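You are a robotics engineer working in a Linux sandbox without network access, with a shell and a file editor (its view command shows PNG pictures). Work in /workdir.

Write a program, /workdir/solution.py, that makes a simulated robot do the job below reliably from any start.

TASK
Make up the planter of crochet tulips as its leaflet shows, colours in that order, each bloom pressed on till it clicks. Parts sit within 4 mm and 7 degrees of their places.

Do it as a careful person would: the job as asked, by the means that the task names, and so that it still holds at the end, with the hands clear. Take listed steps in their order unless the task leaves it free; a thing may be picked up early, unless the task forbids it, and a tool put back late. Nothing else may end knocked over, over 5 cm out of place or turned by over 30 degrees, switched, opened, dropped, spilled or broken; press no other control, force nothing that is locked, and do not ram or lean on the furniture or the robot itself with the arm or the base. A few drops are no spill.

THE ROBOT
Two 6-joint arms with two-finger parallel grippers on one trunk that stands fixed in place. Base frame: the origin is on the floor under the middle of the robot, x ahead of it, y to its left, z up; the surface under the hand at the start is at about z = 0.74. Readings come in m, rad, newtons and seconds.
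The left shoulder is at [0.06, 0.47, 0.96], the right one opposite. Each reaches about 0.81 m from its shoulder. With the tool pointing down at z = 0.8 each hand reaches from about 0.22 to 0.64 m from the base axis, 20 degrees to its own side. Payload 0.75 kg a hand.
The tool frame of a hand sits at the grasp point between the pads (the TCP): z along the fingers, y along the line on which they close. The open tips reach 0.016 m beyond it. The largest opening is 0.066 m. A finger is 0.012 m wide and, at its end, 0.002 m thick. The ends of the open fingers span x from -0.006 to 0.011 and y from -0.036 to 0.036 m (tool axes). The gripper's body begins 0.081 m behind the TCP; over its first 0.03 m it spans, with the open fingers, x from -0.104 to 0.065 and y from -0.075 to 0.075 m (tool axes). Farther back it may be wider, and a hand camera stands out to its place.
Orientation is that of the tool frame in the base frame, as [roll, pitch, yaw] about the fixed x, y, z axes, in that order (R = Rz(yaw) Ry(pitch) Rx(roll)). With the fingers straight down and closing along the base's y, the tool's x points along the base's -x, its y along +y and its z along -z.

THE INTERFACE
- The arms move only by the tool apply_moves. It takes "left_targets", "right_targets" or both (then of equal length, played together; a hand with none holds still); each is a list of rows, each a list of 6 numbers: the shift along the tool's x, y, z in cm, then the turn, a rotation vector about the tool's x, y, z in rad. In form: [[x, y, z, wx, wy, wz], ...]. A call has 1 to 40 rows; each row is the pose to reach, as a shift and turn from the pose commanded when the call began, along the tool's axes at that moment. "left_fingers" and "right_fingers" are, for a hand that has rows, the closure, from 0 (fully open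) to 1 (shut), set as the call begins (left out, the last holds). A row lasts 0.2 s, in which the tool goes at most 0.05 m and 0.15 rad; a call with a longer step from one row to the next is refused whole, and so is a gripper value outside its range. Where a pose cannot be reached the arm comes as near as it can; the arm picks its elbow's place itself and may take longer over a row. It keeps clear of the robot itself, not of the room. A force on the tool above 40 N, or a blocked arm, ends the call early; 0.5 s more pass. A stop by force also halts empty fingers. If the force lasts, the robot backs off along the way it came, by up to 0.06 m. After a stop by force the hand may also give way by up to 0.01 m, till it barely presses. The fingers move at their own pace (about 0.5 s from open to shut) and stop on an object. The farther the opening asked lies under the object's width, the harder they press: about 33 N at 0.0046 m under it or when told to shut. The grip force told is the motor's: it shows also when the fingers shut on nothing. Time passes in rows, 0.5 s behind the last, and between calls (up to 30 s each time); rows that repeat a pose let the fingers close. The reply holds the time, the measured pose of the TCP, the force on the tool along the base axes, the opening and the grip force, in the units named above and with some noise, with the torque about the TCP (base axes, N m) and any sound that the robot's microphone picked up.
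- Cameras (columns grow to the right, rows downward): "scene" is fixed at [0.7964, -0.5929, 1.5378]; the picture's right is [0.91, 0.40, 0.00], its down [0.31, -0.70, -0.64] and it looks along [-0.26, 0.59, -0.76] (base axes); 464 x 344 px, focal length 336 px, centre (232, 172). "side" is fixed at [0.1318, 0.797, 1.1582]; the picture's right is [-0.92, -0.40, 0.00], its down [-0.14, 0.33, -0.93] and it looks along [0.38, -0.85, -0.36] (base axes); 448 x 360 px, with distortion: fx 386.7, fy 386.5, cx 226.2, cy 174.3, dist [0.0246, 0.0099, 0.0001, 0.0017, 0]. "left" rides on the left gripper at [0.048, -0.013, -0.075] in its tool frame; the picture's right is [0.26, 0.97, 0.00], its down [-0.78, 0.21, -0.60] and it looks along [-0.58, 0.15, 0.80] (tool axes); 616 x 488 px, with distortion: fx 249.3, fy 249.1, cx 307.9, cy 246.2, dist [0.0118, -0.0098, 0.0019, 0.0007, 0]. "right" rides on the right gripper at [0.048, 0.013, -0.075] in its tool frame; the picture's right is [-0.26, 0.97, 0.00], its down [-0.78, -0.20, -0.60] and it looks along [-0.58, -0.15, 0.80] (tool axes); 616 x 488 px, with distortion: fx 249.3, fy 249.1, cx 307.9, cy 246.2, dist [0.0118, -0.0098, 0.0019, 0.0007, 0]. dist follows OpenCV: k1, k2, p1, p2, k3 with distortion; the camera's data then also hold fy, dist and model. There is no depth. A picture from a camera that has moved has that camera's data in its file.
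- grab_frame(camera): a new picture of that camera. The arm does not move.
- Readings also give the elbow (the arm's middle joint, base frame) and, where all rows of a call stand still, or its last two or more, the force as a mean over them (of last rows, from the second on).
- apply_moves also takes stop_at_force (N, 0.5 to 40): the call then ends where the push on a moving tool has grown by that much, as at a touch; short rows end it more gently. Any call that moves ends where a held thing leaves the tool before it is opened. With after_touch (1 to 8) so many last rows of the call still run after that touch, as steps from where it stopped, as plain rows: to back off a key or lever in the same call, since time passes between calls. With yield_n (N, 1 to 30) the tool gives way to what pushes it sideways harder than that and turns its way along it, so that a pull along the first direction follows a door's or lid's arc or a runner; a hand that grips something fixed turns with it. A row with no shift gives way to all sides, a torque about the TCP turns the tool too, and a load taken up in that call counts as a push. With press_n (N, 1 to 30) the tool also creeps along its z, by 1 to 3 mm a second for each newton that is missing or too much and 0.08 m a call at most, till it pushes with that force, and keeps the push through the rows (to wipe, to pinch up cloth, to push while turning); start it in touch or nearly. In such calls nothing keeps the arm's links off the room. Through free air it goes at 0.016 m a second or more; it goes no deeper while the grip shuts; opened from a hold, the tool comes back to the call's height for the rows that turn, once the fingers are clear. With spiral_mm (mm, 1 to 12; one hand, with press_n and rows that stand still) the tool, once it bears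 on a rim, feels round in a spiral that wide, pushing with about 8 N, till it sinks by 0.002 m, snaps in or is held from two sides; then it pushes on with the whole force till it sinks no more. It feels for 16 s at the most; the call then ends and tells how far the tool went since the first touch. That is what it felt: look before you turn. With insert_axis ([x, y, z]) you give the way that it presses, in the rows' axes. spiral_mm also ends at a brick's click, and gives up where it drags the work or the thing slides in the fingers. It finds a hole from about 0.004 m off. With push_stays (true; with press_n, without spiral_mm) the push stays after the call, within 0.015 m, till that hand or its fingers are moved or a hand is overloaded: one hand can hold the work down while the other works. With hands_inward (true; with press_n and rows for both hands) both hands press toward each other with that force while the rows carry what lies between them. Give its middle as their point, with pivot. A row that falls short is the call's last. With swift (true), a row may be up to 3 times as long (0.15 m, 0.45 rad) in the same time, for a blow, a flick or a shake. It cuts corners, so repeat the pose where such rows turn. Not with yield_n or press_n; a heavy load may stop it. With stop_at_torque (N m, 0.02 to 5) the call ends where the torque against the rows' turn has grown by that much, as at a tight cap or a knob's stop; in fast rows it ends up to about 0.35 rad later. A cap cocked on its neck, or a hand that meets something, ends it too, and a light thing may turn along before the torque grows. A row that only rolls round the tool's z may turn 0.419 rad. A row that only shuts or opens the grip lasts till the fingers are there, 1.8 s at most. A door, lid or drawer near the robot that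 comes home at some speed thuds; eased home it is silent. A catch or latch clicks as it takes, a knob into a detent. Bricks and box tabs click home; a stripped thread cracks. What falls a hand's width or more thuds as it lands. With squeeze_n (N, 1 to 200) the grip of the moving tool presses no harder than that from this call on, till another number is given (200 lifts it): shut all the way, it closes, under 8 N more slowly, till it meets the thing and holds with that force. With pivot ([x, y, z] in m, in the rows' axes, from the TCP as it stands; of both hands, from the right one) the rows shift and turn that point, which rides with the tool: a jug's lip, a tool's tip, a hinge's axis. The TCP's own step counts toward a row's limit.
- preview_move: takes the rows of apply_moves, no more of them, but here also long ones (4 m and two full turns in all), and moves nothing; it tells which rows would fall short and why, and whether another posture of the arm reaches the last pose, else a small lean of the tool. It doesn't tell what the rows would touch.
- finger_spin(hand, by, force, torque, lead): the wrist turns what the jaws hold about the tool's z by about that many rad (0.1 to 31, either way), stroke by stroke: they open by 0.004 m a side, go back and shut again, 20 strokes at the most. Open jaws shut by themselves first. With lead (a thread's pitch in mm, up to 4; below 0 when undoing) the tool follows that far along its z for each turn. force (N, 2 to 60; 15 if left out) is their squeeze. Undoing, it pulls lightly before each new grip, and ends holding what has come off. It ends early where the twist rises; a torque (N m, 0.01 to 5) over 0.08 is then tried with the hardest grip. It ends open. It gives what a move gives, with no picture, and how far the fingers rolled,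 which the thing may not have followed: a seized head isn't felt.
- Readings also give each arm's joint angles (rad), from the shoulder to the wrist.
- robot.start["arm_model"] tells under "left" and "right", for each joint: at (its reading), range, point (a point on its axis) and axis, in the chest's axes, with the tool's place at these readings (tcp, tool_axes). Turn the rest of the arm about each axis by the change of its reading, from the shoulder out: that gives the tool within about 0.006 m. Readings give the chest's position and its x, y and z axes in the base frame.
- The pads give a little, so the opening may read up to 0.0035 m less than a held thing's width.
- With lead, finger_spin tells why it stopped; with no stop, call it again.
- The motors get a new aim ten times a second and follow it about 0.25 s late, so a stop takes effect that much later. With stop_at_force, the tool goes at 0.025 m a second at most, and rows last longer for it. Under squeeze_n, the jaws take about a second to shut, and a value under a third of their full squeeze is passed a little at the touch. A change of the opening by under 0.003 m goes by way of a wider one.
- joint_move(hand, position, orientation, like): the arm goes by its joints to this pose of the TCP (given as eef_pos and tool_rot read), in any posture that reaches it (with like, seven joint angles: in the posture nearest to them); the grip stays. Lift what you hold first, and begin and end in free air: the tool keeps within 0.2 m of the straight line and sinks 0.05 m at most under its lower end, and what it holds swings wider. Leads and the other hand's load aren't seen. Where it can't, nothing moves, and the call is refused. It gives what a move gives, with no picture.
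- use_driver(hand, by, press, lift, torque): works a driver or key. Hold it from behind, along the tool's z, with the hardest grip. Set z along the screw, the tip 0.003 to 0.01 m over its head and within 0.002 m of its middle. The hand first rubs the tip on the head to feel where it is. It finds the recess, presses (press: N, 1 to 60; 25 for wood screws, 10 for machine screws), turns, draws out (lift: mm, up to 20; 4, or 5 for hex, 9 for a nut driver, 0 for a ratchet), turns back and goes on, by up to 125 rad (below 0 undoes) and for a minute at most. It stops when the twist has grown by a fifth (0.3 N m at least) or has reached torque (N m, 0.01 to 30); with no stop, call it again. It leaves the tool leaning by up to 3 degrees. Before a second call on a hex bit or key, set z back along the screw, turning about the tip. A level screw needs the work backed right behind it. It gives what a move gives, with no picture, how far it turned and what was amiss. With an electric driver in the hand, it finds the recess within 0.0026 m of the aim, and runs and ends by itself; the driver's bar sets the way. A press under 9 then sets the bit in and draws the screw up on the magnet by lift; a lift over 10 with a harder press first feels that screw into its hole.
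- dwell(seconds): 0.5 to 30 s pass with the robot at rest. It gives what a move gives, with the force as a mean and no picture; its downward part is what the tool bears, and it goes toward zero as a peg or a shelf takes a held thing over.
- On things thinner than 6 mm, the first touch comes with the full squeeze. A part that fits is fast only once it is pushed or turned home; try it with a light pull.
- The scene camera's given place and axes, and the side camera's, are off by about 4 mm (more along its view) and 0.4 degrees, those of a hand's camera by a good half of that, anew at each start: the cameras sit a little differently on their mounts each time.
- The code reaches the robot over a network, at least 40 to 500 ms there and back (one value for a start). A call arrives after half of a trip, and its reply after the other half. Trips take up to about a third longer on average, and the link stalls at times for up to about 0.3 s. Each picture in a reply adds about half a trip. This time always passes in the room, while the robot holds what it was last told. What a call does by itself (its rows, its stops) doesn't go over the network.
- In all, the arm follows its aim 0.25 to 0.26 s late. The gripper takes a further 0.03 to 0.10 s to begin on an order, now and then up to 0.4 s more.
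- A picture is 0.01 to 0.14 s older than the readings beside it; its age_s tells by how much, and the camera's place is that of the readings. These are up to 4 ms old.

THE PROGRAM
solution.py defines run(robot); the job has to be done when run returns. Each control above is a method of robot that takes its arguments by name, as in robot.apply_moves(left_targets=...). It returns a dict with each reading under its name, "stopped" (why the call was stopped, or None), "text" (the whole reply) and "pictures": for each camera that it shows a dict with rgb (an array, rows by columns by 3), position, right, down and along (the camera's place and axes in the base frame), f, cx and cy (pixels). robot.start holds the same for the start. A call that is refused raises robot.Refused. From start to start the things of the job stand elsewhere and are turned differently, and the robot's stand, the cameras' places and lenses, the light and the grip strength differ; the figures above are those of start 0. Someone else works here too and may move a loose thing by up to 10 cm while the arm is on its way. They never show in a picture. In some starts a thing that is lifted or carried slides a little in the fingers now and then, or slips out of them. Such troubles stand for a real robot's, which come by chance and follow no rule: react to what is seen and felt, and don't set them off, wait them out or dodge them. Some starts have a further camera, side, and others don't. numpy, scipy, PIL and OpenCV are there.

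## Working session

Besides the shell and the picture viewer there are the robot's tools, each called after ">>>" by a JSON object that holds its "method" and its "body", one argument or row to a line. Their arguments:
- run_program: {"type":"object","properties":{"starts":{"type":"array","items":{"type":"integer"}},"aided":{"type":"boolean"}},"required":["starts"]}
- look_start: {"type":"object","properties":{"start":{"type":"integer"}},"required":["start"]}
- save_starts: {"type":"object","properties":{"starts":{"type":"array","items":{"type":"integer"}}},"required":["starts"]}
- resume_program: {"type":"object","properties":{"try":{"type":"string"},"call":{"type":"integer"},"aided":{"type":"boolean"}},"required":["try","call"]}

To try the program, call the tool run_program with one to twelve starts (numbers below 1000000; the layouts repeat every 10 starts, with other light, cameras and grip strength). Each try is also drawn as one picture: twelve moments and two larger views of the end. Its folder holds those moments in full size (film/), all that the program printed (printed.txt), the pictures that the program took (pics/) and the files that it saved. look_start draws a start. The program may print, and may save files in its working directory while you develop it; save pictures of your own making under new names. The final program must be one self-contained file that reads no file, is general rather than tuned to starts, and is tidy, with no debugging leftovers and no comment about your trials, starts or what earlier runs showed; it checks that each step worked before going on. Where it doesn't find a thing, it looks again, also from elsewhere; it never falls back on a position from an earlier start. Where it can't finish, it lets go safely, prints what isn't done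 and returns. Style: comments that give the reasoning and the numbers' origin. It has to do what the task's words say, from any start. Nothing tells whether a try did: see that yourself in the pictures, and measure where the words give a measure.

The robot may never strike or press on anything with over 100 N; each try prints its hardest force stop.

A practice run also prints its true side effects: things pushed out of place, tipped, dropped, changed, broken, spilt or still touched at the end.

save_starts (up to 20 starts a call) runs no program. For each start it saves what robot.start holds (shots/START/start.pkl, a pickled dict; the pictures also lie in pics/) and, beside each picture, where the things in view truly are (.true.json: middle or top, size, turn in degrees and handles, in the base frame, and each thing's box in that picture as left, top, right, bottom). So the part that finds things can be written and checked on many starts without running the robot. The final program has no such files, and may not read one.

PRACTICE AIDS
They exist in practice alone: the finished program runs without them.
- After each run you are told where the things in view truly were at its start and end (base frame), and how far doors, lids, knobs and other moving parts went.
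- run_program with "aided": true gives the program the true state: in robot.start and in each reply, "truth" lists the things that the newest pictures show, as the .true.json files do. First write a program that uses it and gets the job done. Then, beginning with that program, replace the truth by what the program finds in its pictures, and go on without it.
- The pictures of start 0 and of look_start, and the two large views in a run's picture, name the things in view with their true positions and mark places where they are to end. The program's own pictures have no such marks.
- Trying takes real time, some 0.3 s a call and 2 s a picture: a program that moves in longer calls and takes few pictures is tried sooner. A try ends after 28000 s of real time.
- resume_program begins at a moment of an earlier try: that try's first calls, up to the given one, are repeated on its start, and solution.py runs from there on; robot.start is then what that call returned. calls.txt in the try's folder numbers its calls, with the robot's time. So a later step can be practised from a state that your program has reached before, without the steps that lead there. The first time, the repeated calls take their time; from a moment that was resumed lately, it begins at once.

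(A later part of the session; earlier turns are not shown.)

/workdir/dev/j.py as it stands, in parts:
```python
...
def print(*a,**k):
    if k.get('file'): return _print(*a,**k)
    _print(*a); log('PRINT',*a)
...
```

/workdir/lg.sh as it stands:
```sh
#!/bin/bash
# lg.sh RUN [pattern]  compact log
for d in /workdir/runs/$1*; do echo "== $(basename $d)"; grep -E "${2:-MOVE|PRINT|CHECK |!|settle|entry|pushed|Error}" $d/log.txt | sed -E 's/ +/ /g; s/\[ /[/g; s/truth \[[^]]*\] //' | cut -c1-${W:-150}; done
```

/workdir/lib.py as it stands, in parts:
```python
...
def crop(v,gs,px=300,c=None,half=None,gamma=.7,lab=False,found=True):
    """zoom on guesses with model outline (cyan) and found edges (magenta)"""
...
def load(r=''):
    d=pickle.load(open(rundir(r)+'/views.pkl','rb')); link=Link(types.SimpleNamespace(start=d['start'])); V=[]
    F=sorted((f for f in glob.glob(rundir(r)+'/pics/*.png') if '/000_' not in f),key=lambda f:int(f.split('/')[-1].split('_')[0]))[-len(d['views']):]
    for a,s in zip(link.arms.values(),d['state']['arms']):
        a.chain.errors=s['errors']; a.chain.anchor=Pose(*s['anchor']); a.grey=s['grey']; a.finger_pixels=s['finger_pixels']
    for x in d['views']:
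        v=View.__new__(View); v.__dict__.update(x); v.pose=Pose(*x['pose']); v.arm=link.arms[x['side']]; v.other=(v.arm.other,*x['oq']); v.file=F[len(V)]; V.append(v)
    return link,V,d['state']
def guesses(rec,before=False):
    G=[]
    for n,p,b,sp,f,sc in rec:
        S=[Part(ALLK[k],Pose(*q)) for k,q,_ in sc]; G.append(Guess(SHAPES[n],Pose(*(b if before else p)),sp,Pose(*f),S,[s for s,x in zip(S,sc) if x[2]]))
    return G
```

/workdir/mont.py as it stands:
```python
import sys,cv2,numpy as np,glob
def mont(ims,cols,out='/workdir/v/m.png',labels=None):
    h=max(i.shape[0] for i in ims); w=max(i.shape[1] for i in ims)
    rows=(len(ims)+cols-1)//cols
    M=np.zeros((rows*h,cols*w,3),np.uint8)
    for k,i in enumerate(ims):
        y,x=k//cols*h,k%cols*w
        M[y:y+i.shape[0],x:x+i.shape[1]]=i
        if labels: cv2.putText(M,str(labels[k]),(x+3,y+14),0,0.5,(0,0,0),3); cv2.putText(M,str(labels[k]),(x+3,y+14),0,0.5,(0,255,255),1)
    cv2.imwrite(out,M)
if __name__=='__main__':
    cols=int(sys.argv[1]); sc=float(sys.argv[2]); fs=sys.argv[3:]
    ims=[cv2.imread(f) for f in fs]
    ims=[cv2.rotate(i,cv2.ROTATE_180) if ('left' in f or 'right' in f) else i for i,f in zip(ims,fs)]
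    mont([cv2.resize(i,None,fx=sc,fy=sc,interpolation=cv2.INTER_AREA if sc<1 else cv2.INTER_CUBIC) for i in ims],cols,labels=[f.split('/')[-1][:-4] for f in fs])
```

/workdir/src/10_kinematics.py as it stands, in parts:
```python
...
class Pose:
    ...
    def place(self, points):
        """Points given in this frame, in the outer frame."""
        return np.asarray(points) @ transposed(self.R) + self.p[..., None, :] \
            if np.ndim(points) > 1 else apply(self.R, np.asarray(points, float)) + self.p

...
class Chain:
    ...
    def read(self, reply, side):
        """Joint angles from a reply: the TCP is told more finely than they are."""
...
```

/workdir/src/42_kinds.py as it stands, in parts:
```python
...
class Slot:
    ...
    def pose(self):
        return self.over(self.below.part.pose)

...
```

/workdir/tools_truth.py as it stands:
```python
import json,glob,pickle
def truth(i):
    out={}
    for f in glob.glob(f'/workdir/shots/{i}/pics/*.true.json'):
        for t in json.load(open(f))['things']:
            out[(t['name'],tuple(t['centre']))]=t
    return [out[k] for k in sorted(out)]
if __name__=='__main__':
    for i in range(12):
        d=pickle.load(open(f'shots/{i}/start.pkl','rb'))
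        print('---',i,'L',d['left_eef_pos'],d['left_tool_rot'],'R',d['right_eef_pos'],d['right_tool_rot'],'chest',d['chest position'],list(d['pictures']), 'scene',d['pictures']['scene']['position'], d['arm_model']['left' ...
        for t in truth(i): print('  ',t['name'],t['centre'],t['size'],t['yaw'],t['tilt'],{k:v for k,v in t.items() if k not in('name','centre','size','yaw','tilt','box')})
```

>>> {"method": "run_program", "body": {
  "starts": [1,0,3,6],
  "aided": true
}}

```text
start 1: the program ran to its end; ended at 1071 s after 528 calls; force stops 0; side effects: tulip stem1 is still touched; picture: runs/039_start1/film.png
truly, at the start (base frame, m): clay planter middle [0.601, 0.064, 0.763], turned 85.0 degrees; soil pad middle [0.485, 0.097, 0.766], turned -96.0 degrees; tulip stem middle [0.51, 0.31, 0.814], turned -90.0 degrees; leaf pair middle [0.288, 0.41, 0.776], turned -72.0 degrees; tulip stem middle [0.549, 0.309, 0.814], turned -90.0 degrees; leaf pair middle [0.451, 0.423, 0.776], turned -60.0 degrees; tulip stem middle [0.595, 0.307, 0.814], turned -90.0 degrees; leaf pair middle [0.39, 0.31, 0.776], turned 175.0 degrees; tulip stem middle [0.633, 0.308, 0.814], turned -90.0 degrees; leaf pair middle [0.744, 0.375, 0.776], turned -23.0 degrees; tulip stem middle [0.677, 0.305, 0.814], turned -90.0 degrees; leaf pair middle [0.615, 0.446, 0.776], turned -19.0 degrees; crochet toadstool middle [0.385, 0.078, 0.769], turned 136.0 degrees; tulip bloom middle [0.642, -0.243, 0.76], turned -20.0 degrees; tulip bloom middle [0.406, -0.049, 0.76], turned 102.0 degrees; tulip bloom middle [0.444, -0.116, 0.76], turned -36.0 degrees
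truly, at the end (base frame, m): clay planter middle [0.562, 0.081, 0.763], turned 85.0 degrees; soil pad middle [0.562, 0.08, 0.774], turned -94.0 degrees; tulip stem middle [0.291, 0.472, 1.051], turned -109.0 degrees; leaf pair middle [0.288, 0.41, 0.776], turned -72.0 degrees; tulip stem middle [0.549, 0.309, 0.814], turned -90.0 degrees; leaf pair middle [0.451, 0.423, 0.776], turned -60.0 degrees; tulip stem middle [0.595, 0.307, 0.814], turned -90.0 degrees; leaf pair middle [0.39, 0.31, 0.776], turned 175.0 degrees; tulip stem middle [0.633, 0.308, 0.814], turned -90.0 degrees; leaf pair middle [0.744, 0.375, 0.776], turned -23.0 degrees; tulip stem middle [0.676, 0.305, 0.814], turned -90.0 degrees; leaf pair middle [0.615, 0.446, 0.776], turned -19.0 degrees; crochet toadstool middle [0.385, 0.078, 0.769], turned 136.0 degrees; tulip bloom middle [0.642, -0.243, 0.76], turned -20.0 degrees; tulip bloom middle [0.406, -0.049, 0.76], turned 102.0 degrees; tulip bloom middle [0.444, -0.116, 0.76], turned -36.0 degrees
The leaflet shows, from the left: red, yellow, purple, white, pink
Trouble: the place for the stem is not where it was.
Trouble: the place for the stem is not where it was.
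Trouble: the place for the stem is not where it was.
Trouble: the place for the stem is not where it was.
Trouble: the place for the stem is not where it was.
Trouble: the place for the stem is not where it was.
Trouble: the place for the stem is not where it was.
Giving up: too much went wrong

start 0: the program ran to its end; ended at 1027 s after 410 calls; force stops 0; side effects: tulip stem1 is still touched; picture: runs/039_start0/film.png
truly, at the start (base frame, m): clay planter middle [0.561, -0.029, 0.763], turned -94.0 degrees; soil pad middle [0.449, -0.032, 0.766], turned -95.0 degrees; tulip stem middle [0.484, 0.173, 0.814], turned -87.0 degrees; leaf pair middle [0.385, 0.372, 0.776], turned 102.0 degrees; tulip stem middle [0.524, 0.174, 0.814], turned -87.0 degrees; leaf pair middle [0.629, 0.311, 0.776], turned 122.0 degrees; tulip stem middle [0.57, 0.175, 0.814], turned -87.0 degrees; leaf pair middle [0.752, 0.285, 0.776], turned -144.0 degrees; tulip stem middle [0.608, 0.178, 0.814], turned -87.0 degrees; leaf pair middle [0.435, 0.265, 0.776], turned -83.0 degrees; tulip stem middle [0.651, 0.177, 0.814], turned -87.0 degrees; leaf pair middle [0.543, 0.359, 0.776], turned -13.0 degrees; crochet toadstool middle [0.364, 0.159, 0.769], turned 75.0 degrees; tulip bloom middle [0.646, -0.225, 0.76], turned 17.0 degrees; tulip bloom middle [0.481, -0.249, 0.76], turned 111.0 degrees; tulip bloom middle [0.545, -0.308, 0.76], turned 111.0 degrees
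truly, at the end (base frame, m): clay planter middle [0.33, -0.079, 0.763], turned -122.0 degrees; soil pad middle [0.33, -0.078, 0.774], turned -123.0 degrees; tulip stem middle [0.303, 0.47, 1.045], turned -99.0 degrees; leaf pair middle [0.385, 0.372, 0.776], turned 102.0 degrees; tulip stem middle [0.523, 0.177, 0.813], turned -88.0 degrees; leaf pair middle [0.629, 0.311, 0.776], turned 122.0 degrees; tulip stem middle [0.569, 0.174, 0.813], turned -88.0 degrees; leaf pair middle [0.752, 0.285, 0.776], turned -144.0 degrees; tulip stem middle [0.608, 0.18, 0.814], turned -88.0 degrees; leaf pair middle [0.435, 0.265, 0.776], turned -83.0 degrees; tulip stem middle [0.651, 0.179, 0.814], turned -88.0 degrees; leaf pair middle [0.543, 0.359, 0.776], turned -13.0 degrees; crochet toadstool middle [0.364, 0.159, 0.769], turned 75.0 degrees; tulip bloom middle [0.646, -0.225, 0.76], turned 17.0 degrees; tulip bloom middle [0.455, -0.335, 0.76], turned -36.0 degrees; tulip bloom middle [0.545, -0.308, 0.76], turned 111.0 degrees
The leaflet shows, from the left: red, yellow, purple, white, pink
The white bloom has left its place.
Trouble: the white bloom is not where it was.
Trouble: the stem did not go home.
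Trouble: the stem did not go home.
Trouble: the stem did not go home.
Trouble: the stem did not go home.
Trouble: the stem did not go home.
Trouble: the stem did not go home.
Giving up: too much went wrong

start 3: the program ran to its end; ended at 500 s after 188 calls; force stops 0; side effects: none; picture: runs/039_start3/film.png
truly, at the start (base frame, m): clay planter middle [0.614, 0.125, 0.763], turned -92.0 degrees; soil pad middle [0.444, 0.073, 0.766], turned 88.0 degrees; tulip stem middle [0.442, 0.348, 0.814], turned -96.0 degrees; leaf pair middle [0.43, 0.582, 0.776], turned -70.0 degrees; tulip stem middle [0.481, 0.343, 0.814], turned -96.0 degrees; leaf pair middle [0.449, 0.494, 0.776], turned -157.0 degrees; tulip stem middle [0.527, 0.337, 0.814], turned -96.0 degrees; leaf pair middle [0.782, 0.479, 0.776], turned 158.0 degrees; tulip stem middle [0.565, 0.334, 0.814], turned -96.0 degrees; leaf pair middle [0.713, 0.41, 0.776], turned 2.0 degrees; tulip stem middle [0.608, 0.327, 0.814], turned -96.0 degrees; leaf pair middle [0.555, 0.427, 0.776], turned -130.0 degrees; crochet toadstool middle [0.517, 0.222, 0.769], turned -120.0 degrees; tulip bloom middle [0.282, 0.041, 0.76], turned 172.0 degrees; tulip bloom middle [0.726, -0.18, 0.76], turned 17.0 degrees; tulip bloom middle [0.49, -0.265, 0.76], turned 145.0 degrees
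truly, at the end (base frame, m): clay planter middle [0.616, 0.124, 0.763], turned -92.0 degrees; soil pad middle [0.44, 0.067, 0.766], turned 91.0 degrees; tulip stem middle [0.442, 0.348, 0.814], turned -96.0 degrees; leaf pair middle [0.43, 0.582, 0.776], turned -70.0 degrees; tulip stem middle [0.481, 0.343, 0.814], turned -96.0 degrees; leaf pair middle [0.449, 0.494, 0.776], turned -157.0 degrees; tulip stem middle [0.527, 0.337, 0.814], turned -96.0 degrees; leaf pair middle [0.782, 0.479, 0.776], turned 158.0 degrees; tulip stem middle [0.565, 0.334, 0.814], turned -96.0 degrees; leaf pair middle [0.713, 0.41, 0.776], turned 2.0 degrees; tulip stem middle [0.608, 0.327, 0.814], turned -96.0 degrees; leaf pair middle [0.555, 0.427, 0.776], turned -130.0 degrees; crochet toadstool middle [0.517, 0.222, 0.769], turned -120.0 degrees; tulip bloom middle [0.282, 0.041, 0.76], turned 172.0 degrees; tulip bloom middle [0.726, -0.18, 0.76], turned 17.0 degrees; tulip bloom middle [0.49, -0.265, 0.76], turned 145.0 degrees
The leaflet shows, from the left: red, yellow, purple, white, pink
Trouble: the pad did not go home.
Trouble: the pad did not go home.
Trouble: the pad can't be made out in the fingers.
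Trouble: the pad can't be made out in the fingers.
Trouble: the pad can't be made out in the fingers.
Trouble: the pad can't be made out in the fingers.
Trouble: the pad can't be made out in the fingers.
Giving up: too much went wrong

start 6: the program ran to its end; ended at 744 s after 342 calls; force stops 0; side effects: tulip stem1 is still touched; picture: runs/039_start6/film.png
truly, at the start (base frame, m): clay planter middle [0.615, -0.139, 0.763], turned -83.0 degrees; soil pad middle [0.486, -0.126, 0.766], turned -97.0 degrees; tulip stem middle [0.489, 0.164, 0.814], turned -87.0 degrees; leaf pair middle [0.47, 0.248, 0.776], turned 45.0 degrees; tulip stem middle [0.528, 0.164, 0.814], turned -87.0 degrees; leaf pair middle [0.354, 0.034, 0.776], turned 88.0 degrees; tulip stem middle [0.574, 0.165, 0.814], turned -87.0 degrees; leaf pair middle [0.337, 0.167, 0.776], turned -29.0 degrees; tulip stem middle [0.612, 0.168, 0.814], turned -87.0 degrees; leaf pair middle [0.511, 0.362, 0.776], turned 134.0 degrees; tulip stem middle [0.655, 0.168, 0.814], turned -87.0 degrees; leaf pair middle [0.728, 0.273, 0.776], turned 161.0 degrees; crochet toadstool middle [0.582, 0.278, 0.769], turned -56.0 degrees; tulip bloom middle [0.344, -0.325, 0.76], turned -48.0 degrees; tulip bloom middle [0.278, -0.172, 0.76], turned -99.0 degrees; tulip bloom middle [0.306, -0.059, 0.76], turned 17.0 degrees
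truly, at the end (base frame, m): clay planter middle [0.487, -0.009, 0.763], turned -111.0 degrees; soil pad middle [0.602, 0.143, 0.857], turned -139.0 degrees; tulip stem middle [0.291, 0.477, 1.05], turned -103.0 degrees; leaf pair middle [0.471, 0.264, 0.776], turned 70.0 degrees; tulip stem middle [0.624, 0.193, 0.813], turned -111.0 degrees; leaf pair middle [0.354, 0.034, 0.776], turned 88.0 degrees; tulip stem middle [0.675, 0.178, 0.813], turned -81.0 degrees; leaf pair middle [0.337, 0.167, 0.776], turned -29.0 degrees; tulip stem middle [0.707, 0.175, 0.813], turned -111.0 degrees; leaf pair middle [0.511, 0.362, 0.776], turned 134.0 degrees; tulip stem middle [0.758, 0.17, 0.813], turned -111.0 degrees; leaf pair middle [0.759, 0.257, 0.776], turned -150.0 degrees; crochet toadstool middle [0.575, 0.351, 0.769], turned 58.0 degrees; tulip bloom middle [0.344, -0.325, 0.76], turned -48.0 degrees; tulip bloom middle [0.278, -0.172, 0.76], turned -99.0 degrees; tulip bloom middle [0.306, -0.059, 0.76], turned 17.0 degrees
The leaflet shows, from the left: red, yellow, purple, white, pink
Trouble: the stem did not go home.
Trouble: the stem did not go home.
Trouble: the stem did not go home.
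Trouble: the stem did not go home.
Trouble: the stem did not go home.
Trouble: the stem did not go home.
Trouble: the place for the stem is not where it was.
Giving up: too much went wrong
```

```bash
cd /workdir; W=175 ./lg.sh 039_start0 'MOVE|PRINT|CHECK |!|settle|entry|pushed|STEM' | head -48; W=175 ./lg.sh 039_start1 'CHECK |!|settle|entry|pushed|STEM' | head -14
```

```text
== 039_start0
[66 141s] PRINT The leaflet shows, from the left: red, yellow, purple, white, pink
[66 141s] MOVE yellow bloom right 2.7 from [48.1 -24.5] rest [45.3 -32.9] h-44 t35 at [0. 0. 24.]
[86 214s] MOVE white bloom right 2.7 from [36.2 -24.8] rest [34.3 -35.1] h-58 t35 at [0. 0. 24.]
[89 228s] PRINT The white bloom has left its place.
[89 228s] PRINT Trouble: the white bloom is not where it was.
[153 367s] MOVE white bloom right 2.9 from [35.2 -15.8] rest [34.3 -35.1] h-58 t35 at [0. 0. 24.]
[171 426s] MOVE pad left 3.3 from [44.8 -2.9] rest [24.9 21.2] h-98 t45 at [0. 0. 51.]
[194 477s] MOVE drag left [32. -8. 74.]
[209 516s] MOVE pad left 2.6 from [25.2 21.2] slot 0 [33. -7.4] h-122 t36 at [20. 0. 51.]
[226 561s] entry [-0.2 0.3 35.9]
[242 582s] pushed [-0.1 -2. -0.6] F None
[246 587s] CHECK 0 pad True True [0. -2.2 -0.9] [0. -0.8 0.4] d[0.7 -3.1 0.3] yaw-123.0 tilt0 z[0.748, 0.8]
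[247 595s] MOVE stem left 0.3 from [48.1 17.5] slot 5 [29.5 -14.3] h-106 t53 at [-0. 0. 70.]
[250 605s] fit [84] STEM a0.88 s87 d[-1.2 1.6 -0. ] r[-0.7 -0.2 0.5] q3.8
[256 617s] fit [85] STEM a0.64 s67 d[1.1 0.4 1.9] r[-0.2 -2.2 0. ] q4.9
[260 632s] fit [86, 87] STEM a0.78 s117 d[1. 0.7 1.6] r[0.4 -0.8 -0. ] q1.8 EYELETS a0.82 s234 d[-0.8 -0.4 -0.4] r[0.2 0.8 0.1] q0.7
[263 651s] fit [86, 87, 88] STEM a0.91 s244 d[1.2 3.5 2.7] r[2.5 -1. -0. ] q0.4 EYELETS a0.83 s409 d[-0.4 0. -0.4] r[0.2 0.5 -0.1] q0.6
[268 671s] fit [89, 90] STEM a0.82 s110 d[0. -0.5 1.2] r[0.8 -0.1 -0.1] q0.7 EYELETS a0.82 s232 d[-0.3 -0.3 -0.3] r[0. 0.3 0.2] q0.7
[272 681s] entry [-1. -0.7 34.5]
[283 694s] fit [91, 92] STEM a0.92 s111 d[-0. 0.8 -0.4] r[0.2 0.1 -0. ] q1.1
[283 694s] pushed [0. -0.9 12.9] F None
[284 698s] PRINT Trouble: the stem did not go home.
[286 712s] MOVE stem left 0.0 from [29.4 -14.5] slot 5 [29.4 -14.4] h-106 t55 at [0.9 -0.9 64.8]
[290 726s] fit [93, 94] STEM a0.84 s128 d[0.2 -0.1 0.1] r[0.5 -0.3 -0.1] q0.5 EYELETS a0.81 s235 d[1.2 -1.4 0.1] r[0.1 0.1 0.3] q0.7
[292 731s] entry [-0.7 0.5 33.2]
[303 744s] fit [95, 96] STEM a0.91 s127 d[0.1 1.7 -0.1] r[0.8 -0. -0.1] q1.1
[303 744s] pushed [-0.1 0.3 12.7] F None
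[304 749s] PRINT Trouble: the stem did not go home.
[306 762s] MOVE stem left 0.0 from [29.6 -14.7] slot 5 [29.6 -14.5] h-106 t56 at [1.1 -0.9 64.8]
[310 777s] fit [97, 98] STEM a0.83 s121 d[0.2 -0.9 0.5] r[0.1 -0.2 -0.1] q0.6 EYELETS a0.80 s225 d[0.1 -0.3 -0.1] r[0. 0.2 0.1] q0.7
[320 803s] entry [-0.1 -0.3 35.4]
[331 816s] fit [99, 100] STEM a0.93 s125 d[0.2 2.9 -0.2] r[1.9 -0.2 -0.1] q1.1
[331 816s] pushed [-0.9 1. 12.9] F None
[332 821s] PRINT Trouble: the stem did not go home.
[334 834s] MOVE stem left 0.0 from [29.5 -14.8] slot 5 [29.6 -14.6] h-106 t58 at [0.9 -0.9 64.6]
[338 849s] fit [101, 102] STEM a0.84 s137 d[0.3 -0.9 0.3] r[-0.3 -0.3 -0.1] q0.5 EYELETS a0.80 s224 d[0.3 0.5 0.1] r[0. -0.1 0.2] q0.7
[341 856s] entry [0.5 0.1 34.8]
[352 870s] fit [103, 104] STEM a0.92 s121 d[0.3 2.6 0.1] r[2. -0.2 -0.1] q1.1
[352 870s] pushed [-0.4 0.5 12.9] F None
[353 874s] PRINT Trouble: the stem did not go home.
[355 887s] MOVE stem left 0.3 from [29.6 -14.7] slot 5 [29.7 -14.5] h-105 t60 at [0.7 -1. 64.3]
[359 901s] fit [105, 106] STEM a0.87 s133 d[0.8 0.1 -0. ] r[0.6 -0.8 -0.1] q0.6 EYELETS a0.81 s220 d[0.4 0.4 -0.2] r[-0.1 -0. 0. ] q0.7
[371 933s] entry [0.1 -0. 33.9]
[382 946s] fit [107, 108] STEM a0.92 s120 d[0.3 3.8 -0.3] r[2.3 -0.1 -0.1] q1.1
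[382 946s] pushed [-0.8 1.6 12.5] F None
[383 950s] PRINT Trouble: the stem did not go home.
[385 964s] MOVE stem left 1.1 from [29.6 -14.7] slot 5 [29.7 -14.5] h-105 t63 at [1.3 -0.9 64.7]
== 039_start1
[95 197s] settle miss [0.8 -0.9 1. ] F [1.3, -2.2, -1.7]
[125 258s] entry [-0.2 -0.7 35.8]
[141 274s] pushed [0.3 -0.3 -0.3] F None
[145 278s] CHECK 0 pad True True [0.4 -0.8 -1.5] [-0.2 -0.2 -0.2] d[-1.8 -4. -0.2] yaw-94.0 tilt0 z[0.748, 0.8]
[149 295s] fit [47] STEM a0.93 s129 d[1.5 3.2 0.4] r[-1.2 1.1 -0.7] q3.1
[154 303s] fit [48] STEM a0.77 s90 d[-2.5 -2.9 0.9] r[-1.1 -0.2 0. ] q2.8
[158 314s] fit [49, 50] STEM a0.62 s127 d[-2.2 1.7 0.1] r[0.9 -0.8 -0. ] q1.0 EYELETS a0.28 s35 d[-0.7 0.7 0.3] r[-0.2 0.2 -0.1] q2.0
[160 317s] fit [49, 50, 51] STEM a0.58 s209 d[-0.6 1.7 -0.5] r[0.6 -2.4 0.1] q0.4 EYELETS a0.34 s112 d[-0.5 0.7 0.5] r[-0.1 0.2 -0.3] q1.3
[162 324s] fit [49, 50, 51, 52] STEM a0.61 s297 d[-0.5 2.2 -0.2] r[0.8 -2.3 0.3] q0.4 EYELETS a0.38 s183 d[-0.3 -0.2 0.9] r[-0.2 0.3 -0.4] q0.9
[199 404s] fit [68, 69] STEM a0.67 s168 d[-2.4 1.9 -0.6] r[1.7 -1.2 0. ] q0.9 EYELETS a0.09 s13 d[-0.8 -0.1 -0.3] r[-0.2 -0.1 0.1] q1.8
[201 407s] fit [68, 69, 70] STEM a0.57 s193 d[-1.1 1.8 -1.5] r[1.8 -3.1 0. ] q0.6 EYELETS a0.18 s65 d[-0.7 -1. -0.6] r[1.3 -0.4 0. ] q1.6
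[203 410s] fit [68, 69, 70, 71] STEM a0.54 s224 d[-1.8 1.6 -1.5] r[1.8 -2.7 -0. ] q0.5 EYELETS a0.17 s79 d[-0.5 -0.4 -0.5] r[1.1 -0. 0. ] q1.6
[296 595s] fit [114, 115] STEM a0.54 s129 d[-4.9 1.6 1.4] r[1.3 1.7 -0. ] q1.2 EYELETS a0.10 s16 d[-0.8 0.2 -0.4] r[-0.5 0.1 0.1] q1.7
```

```bash
cd /workdir && W=185 ./lg.sh 039_start3 'MOVE|PRINT|CHECK |!|settle|entry|pushed|fit' | head -26; W=175 ./lg.sh 039_start6 | tail -32
```

```text
== 039_start3
[66 129s] PRINT The leaflet shows, from the left: red, yellow, purple, white, pink
[66 129s] MOVE pad left 4.3 from [43.9 7.5] slot 0 [60.9 12.6] h-90 t36 at [-60. 0. 51.]
[68 164s] fit [30] PAD a0.91 s486 d[-1. 2. 1.1] r[0.1 -0.1 -0.2] q0.5
[75 175s] fit [31] PAD a0.82 s343 d[1. -0.6 -0.1] r[-0.2 -1.1 -0. ] q0.5
[79 186s] fit [32, 33] PAD a0.78 s773 d[-1.1 0.5 0.1] r[0.2 2.3 0.2] q0.4 PLANTER a0.89 s638 d[0.6 0.7 0.3] r[0.1 0.2 0.7] q0.6
[87 207s] entry [0.1 -0.1 39. ]
[94 214s] fit [34, 35] PAD a0.75 s672 d[0.4 -0. -0.9] r[0.4 -1.3 -0.3] q0.4
[94 214s] pushed [2. -0.3 37.3] F None
[95 218s] PRINT Trouble: the pad did not go home.
[97 230s] MOVE pad left 3.0 from [61.2 12.7] slot 0 [61. 12.7] h-91 t36 at [-60.4 -0.3 51.9]
[101 242s] fit [36, 37] PAD a0.75 s749 d[-0.5 0.4 0.3] r[0.1 1.2 0.1] q0.4 PLANTER a0.88 s628 d[-0.2 0.2 0.4] r[0.2 0.2 -0.1] q0.6
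[104 245s] fit [38, 39] PAD a0.80 s797 d[0.3 0.3 -0.4] r[0.2 -0.3 0.1] q0.4 PLANTER a0.91 s653 d[-0.1 0. 0.7] r[0.1 0.1 -0.1] q0.6
[112 265s] entry [-0.4 -1.8 37.3]
[124 278s] fit [40, 41] PAD a0.29 s251 d[-2.8 -2.2 1.6] r[-2.6 0.5 -1.7] q0.6
[124 278s] pushed [1.2 0.2 11.7] F None
[125 284s] PRINT Trouble: the pad did not go home.
[127 296s] MOVE pad left 2.9 from [61.1 12.7] slot 0 [61. 12.7] h-90 t36 at [-60. -0.7 51.6]
[131 308s] fit [42, 43] PAD a0.22 s216 d[-0.8 -2.1 0.5] r[-1.7 -2.6 -2. ] q0.5 PLANTER a0.94 s676 d[1.5 -1.1 -0.4] r[0.1 0.2 -0. ] q0.6
[133 314s] fit [42, 43, 44] PAD a0.20 s285 d[-0.6 -3.5 0.9] r[-1.5 -2.6 -1.9] q0.6 PLANTER a0.86 s1190 d[1.4 -1.3 -0.1] r[-0.1 -0. -0.7] q0.4
[135 320s] fit [42, 43, 44, 45] PAD a0.18 s371 d[1.6 -3.6 1.1] r[-1.6 -3.2 -1.1] q0.5 PLANTER a0.88 s1838 d[1.8 -1.2 0.2] r[-0.1 -0.1 -0.7] q0.4
[135 320s] PRINT Trouble: the pad can't be made out in the fingers.
[137 333s] MOVE pad left 2.9 from [61. 12.7] slot 0 [61. 12.7] h-90 t36 at [-60. -0.7 51.6]
[141 345s] fit [46, 47] PAD a0.25 s254 d[-1.3 -2.1 0.6] r[-1.9 -1.6 -1.8] q0.5 PLANTER a0.94 s681 d[1.7 -1.5 -0.7] r[0.1 0.2 -0. ] q0.6
[143 351s] fit [46, 47, 48] PAD a0.21 s303 d[-0.6 -3.3 0.4] r[-2.1 -1.8 -1.5] q0.5 PLANTER a0.84 s1161 d[1.4 -1.5 -0.7] r[-0.2 0.2 -0.8] q0.4
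[145 356s] fit [46, 47, 48, 49] PAD a0.21 s450 d[0.1 -3.1 0.4] r[-2.2 -1.5 -1.1] q0.4 PLANTER a0.88 s1823 d[1.2 -1.3 -0.7] r[-0.1 0.1 -0.6] q0.3
[105 224s] MOVE drag right [46. -4. 74.]
[122 264s] MOVE pad right 2.3 from [26. -38.5] slot 0 [46.6 -4.6] h67 t25 at [0. 0. 50.5]
[144 316s] entry [0.6 0.5 35.2]
[159 331s] pushed [-0.4 -0.3 0.5] F None
[163 336s] CHECK 0 pad True True [0.2 0.4 -0.8] [-0.3 -0.2 0. ] d[0.1 -2.6 -0.3] yaw-113.0 tilt0 z[0.748, 0.8]
[164 341s] MOVE stem left 0.4 from [48.9 16.3] slot 5 [44.2 -11.8] h-23 t62 at [0. 0. 70.]
[185 387s] entry [-0.1 -0. 34.6]
[196 398s] pushed [0.8 -1.4 13.9] F None
[197 401s] PRINT Trouble: the stem did not go home.
[199 413s] MOVE stem left 0.1 from [44.2 -11.9] slot 5 [44.1 -11.7] h-83 t59 at [7. -0.6 69.4]
[209 438s] entry [-0.1 0.1 33.8]
[220 448s] pushed [-0.8 -1. 12.9] F None
[221 452s] PRINT Trouble: the stem did not go home.
[223 463s] MOVE stem left 0.1 from [44.2 -11.9] slot 5 [44.2 -11.7] h-82 t61 at [7.5 -0.7 69.2]
[242 510s] entry [-2.7 -2.7 37.4]
[249 515s] pushed [-1.9 -3.5 36. ] F None
[250 518s] PRINT Trouble: the stem did not go home.
[252 529s] MOVE stem left 0.1 from [44. -12.1] slot 5 [44.2 -11.7] h-82 t61 at [8.1 -0.7 69.9]
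[265 562s] entry [-0.9 -0.1 33. ]
[276 572s] pushed [0.8 -3. 12.6] F None
[277 575s] PRINT Trouble: the stem did not go home.
[279 587s] MOVE stem left 0.1 from [44.4 -12. ] slot 5 [44.3 -11.7] h-82 t61 at [8.5 -0.7 69.7]
[291 617s] entry [-0.9 -0.3 35. ]
[302 627s] pushed [0.4 -2.2 12.3] F None
[303 631s] PRINT Trouble: the stem did not go home.
[305 642s] MOVE stem left 0.2 from [44.5 -12.1] slot 5 [44.4 -11.8] h-37 t63 at [8.9 -0.6 69.9]
[317 672s] entry [0.4 0.2 34.8]
[329 684s] pushed [-0.5 0.6 11.8] F None
[330 687s] PRINT Trouble: the stem did not go home.
[332 700s] MOVE stem left 0.2 from [44.5 -11.9] slot 5 [44.4 -11.8] h-37 t65 at [9.3 -0.6 70.4]
[340 731s] PRINT Trouble: the place for the stem is not where it was.
[340 731s] PRINT Giving up: too much went wrong
```

```bash
cd /workdir && export OMP_NUM_THREADS=1 OPENBLAS_NUM_THREADS=1 && cat > dev/t.py <<'E'
exec(open('/workdir/lib.py').read())
link,V,st=load('039_start0')
for i in (89,91,95,99,103):
    for t in V[i].truth:
        if 'stem' in t['name'] and t['centre'][0]<.4 or 'pad' in t['name']: print(i,{k:t[k] for k in ('name','centre','tilt','foot_top_z','yaw')})
ims=[]
for i in (89,90,91,92,103,104):
    G=guesses(V[i].fits[-1]); ims.append(crop(V[i],[],400,c=G[0].pose.place([0,0,.035]),half=.05))
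link,V,st=load('039_start1')
for i in (49,50,51):
    G=guesses(V[i].fits[-1]); c=G[0].pose.p-[0,0,.014]
    ims.append(crop(V[i],G[1:],400,c=c,half=.04)); ims.append(crop(V[i],[],400,c=c,half=.04,lab=True))
mont(ims,4)
E
python3 dev/t.py
```

```text
89 {'name': 'soil pad', 'centre': [0.329, -0.079, 0.774], 'tilt': 0, 'foot_top_z': [0.748, 0.8], 'yaw': -123.0}
89 {'name': 'tulip stem', 'centre': [0.294, -0.147, 0.884], 'tilt': 0, 'foot_top_z': [0.816, 0.951], 'yaw': 160.0}
91 {'name': 'soil pad', 'centre': [0.329, -0.079, 0.774], 'tilt': 0, 'foot_top_z': [0.748, 0.8], 'yaw': -123.0}
91 {'name': 'tulip stem', 'centre': [0.295, -0.146, 0.844], 'tilt': 1, 'foot_top_z': [0.776, 0.912], 'yaw': 160.0}
95 {'name': 'soil pad', 'centre': [0.33, -0.08, 0.774], 'tilt': 0, 'foot_top_z': [0.748, 0.8], 'yaw': -123.0}
95 {'name': 'tulip stem', 'centre': [0.297, -0.148, 0.844], 'tilt': 1, 'foot_top_z': [0.776, 0.911], 'yaw': 159.0}
99 {'name': 'soil pad', 'centre': [0.33, -0.08, 0.774], 'tilt': 0, 'foot_top_z': [0.748, 0.8], 'yaw': -123.0}
99 {'name': 'tulip stem', 'centre': [0.297, -0.149, 0.844], 'tilt': 2, 'foot_top_z': [0.776, 0.911], 'yaw': 159.0}
103 {'name': 'soil pad', 'centre': [0.33, -0.08, 0.774], 'tilt': 0, 'foot_top_z': [0.748, 0.8], 'yaw': -122.0}
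103 {'name': 'tulip stem', 'centre': [0.297, -0.149, 0.844], 'tilt': 1, 'foot_top_z': [0.776, 0.911], 'yaw': 158.0}
```

View /workdir/v/m.png

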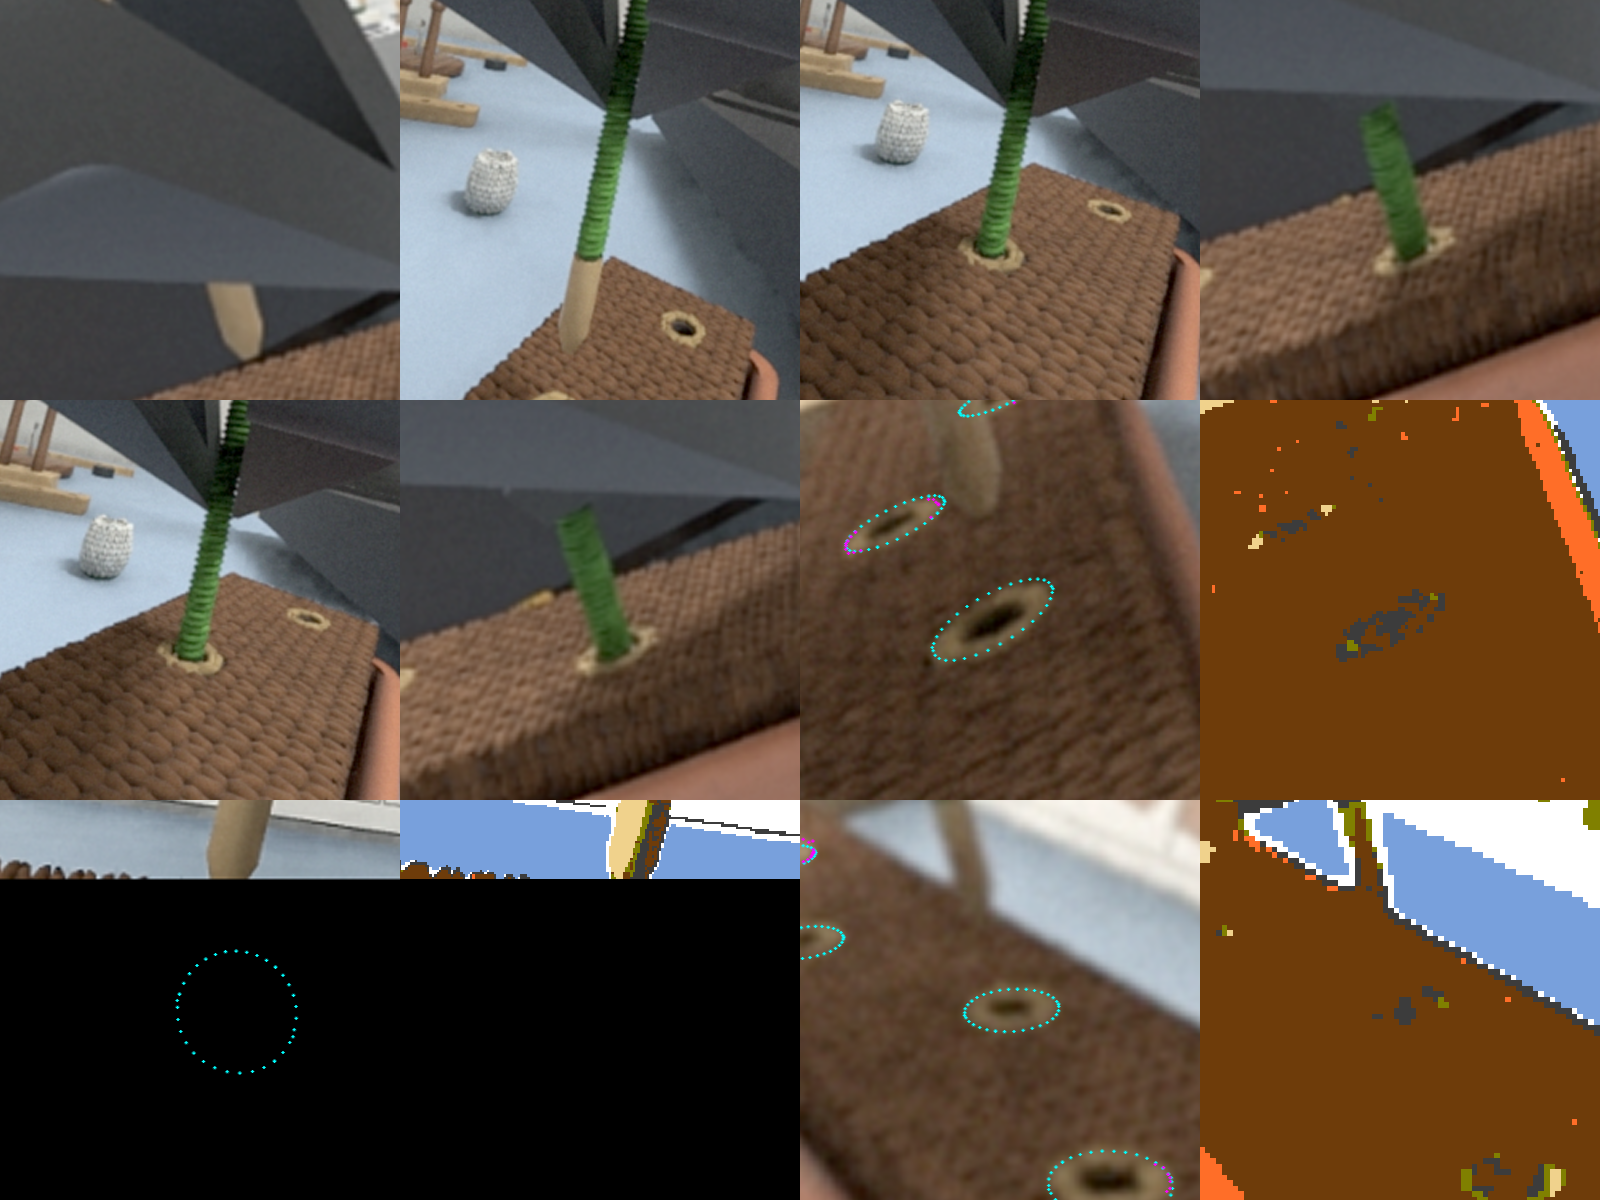

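```bash
cd /workdir; wc -l src/*.py dev/h.py dev/j.py; ls
```

```text
   286 src/10_kinematics.py
    44 src/15_colours.py
   137 src/17_shapes.py
   225 src/20_calibration.py
   262 src/30_arm.py
   129 src/40_fitting.py
   163 src/42_kinds.py
   131 src/45_finding.py
   269 src/50_planning.py
   190 src/60_bench.py
   215 src/70_handling.py
   241 src/80_job.py
   127 src/85_run.py
    62 dev/h.py
    54 dev/j.py
  2535 total
build.py
crop.py
data
dev
dry2.sh
ed.py
geo.py
last.sh
lg.sh
lib.py
mont.py
pics
runs
shots
show.py
solution.py
src
start0
sv.py
tools_truth.py
v
```

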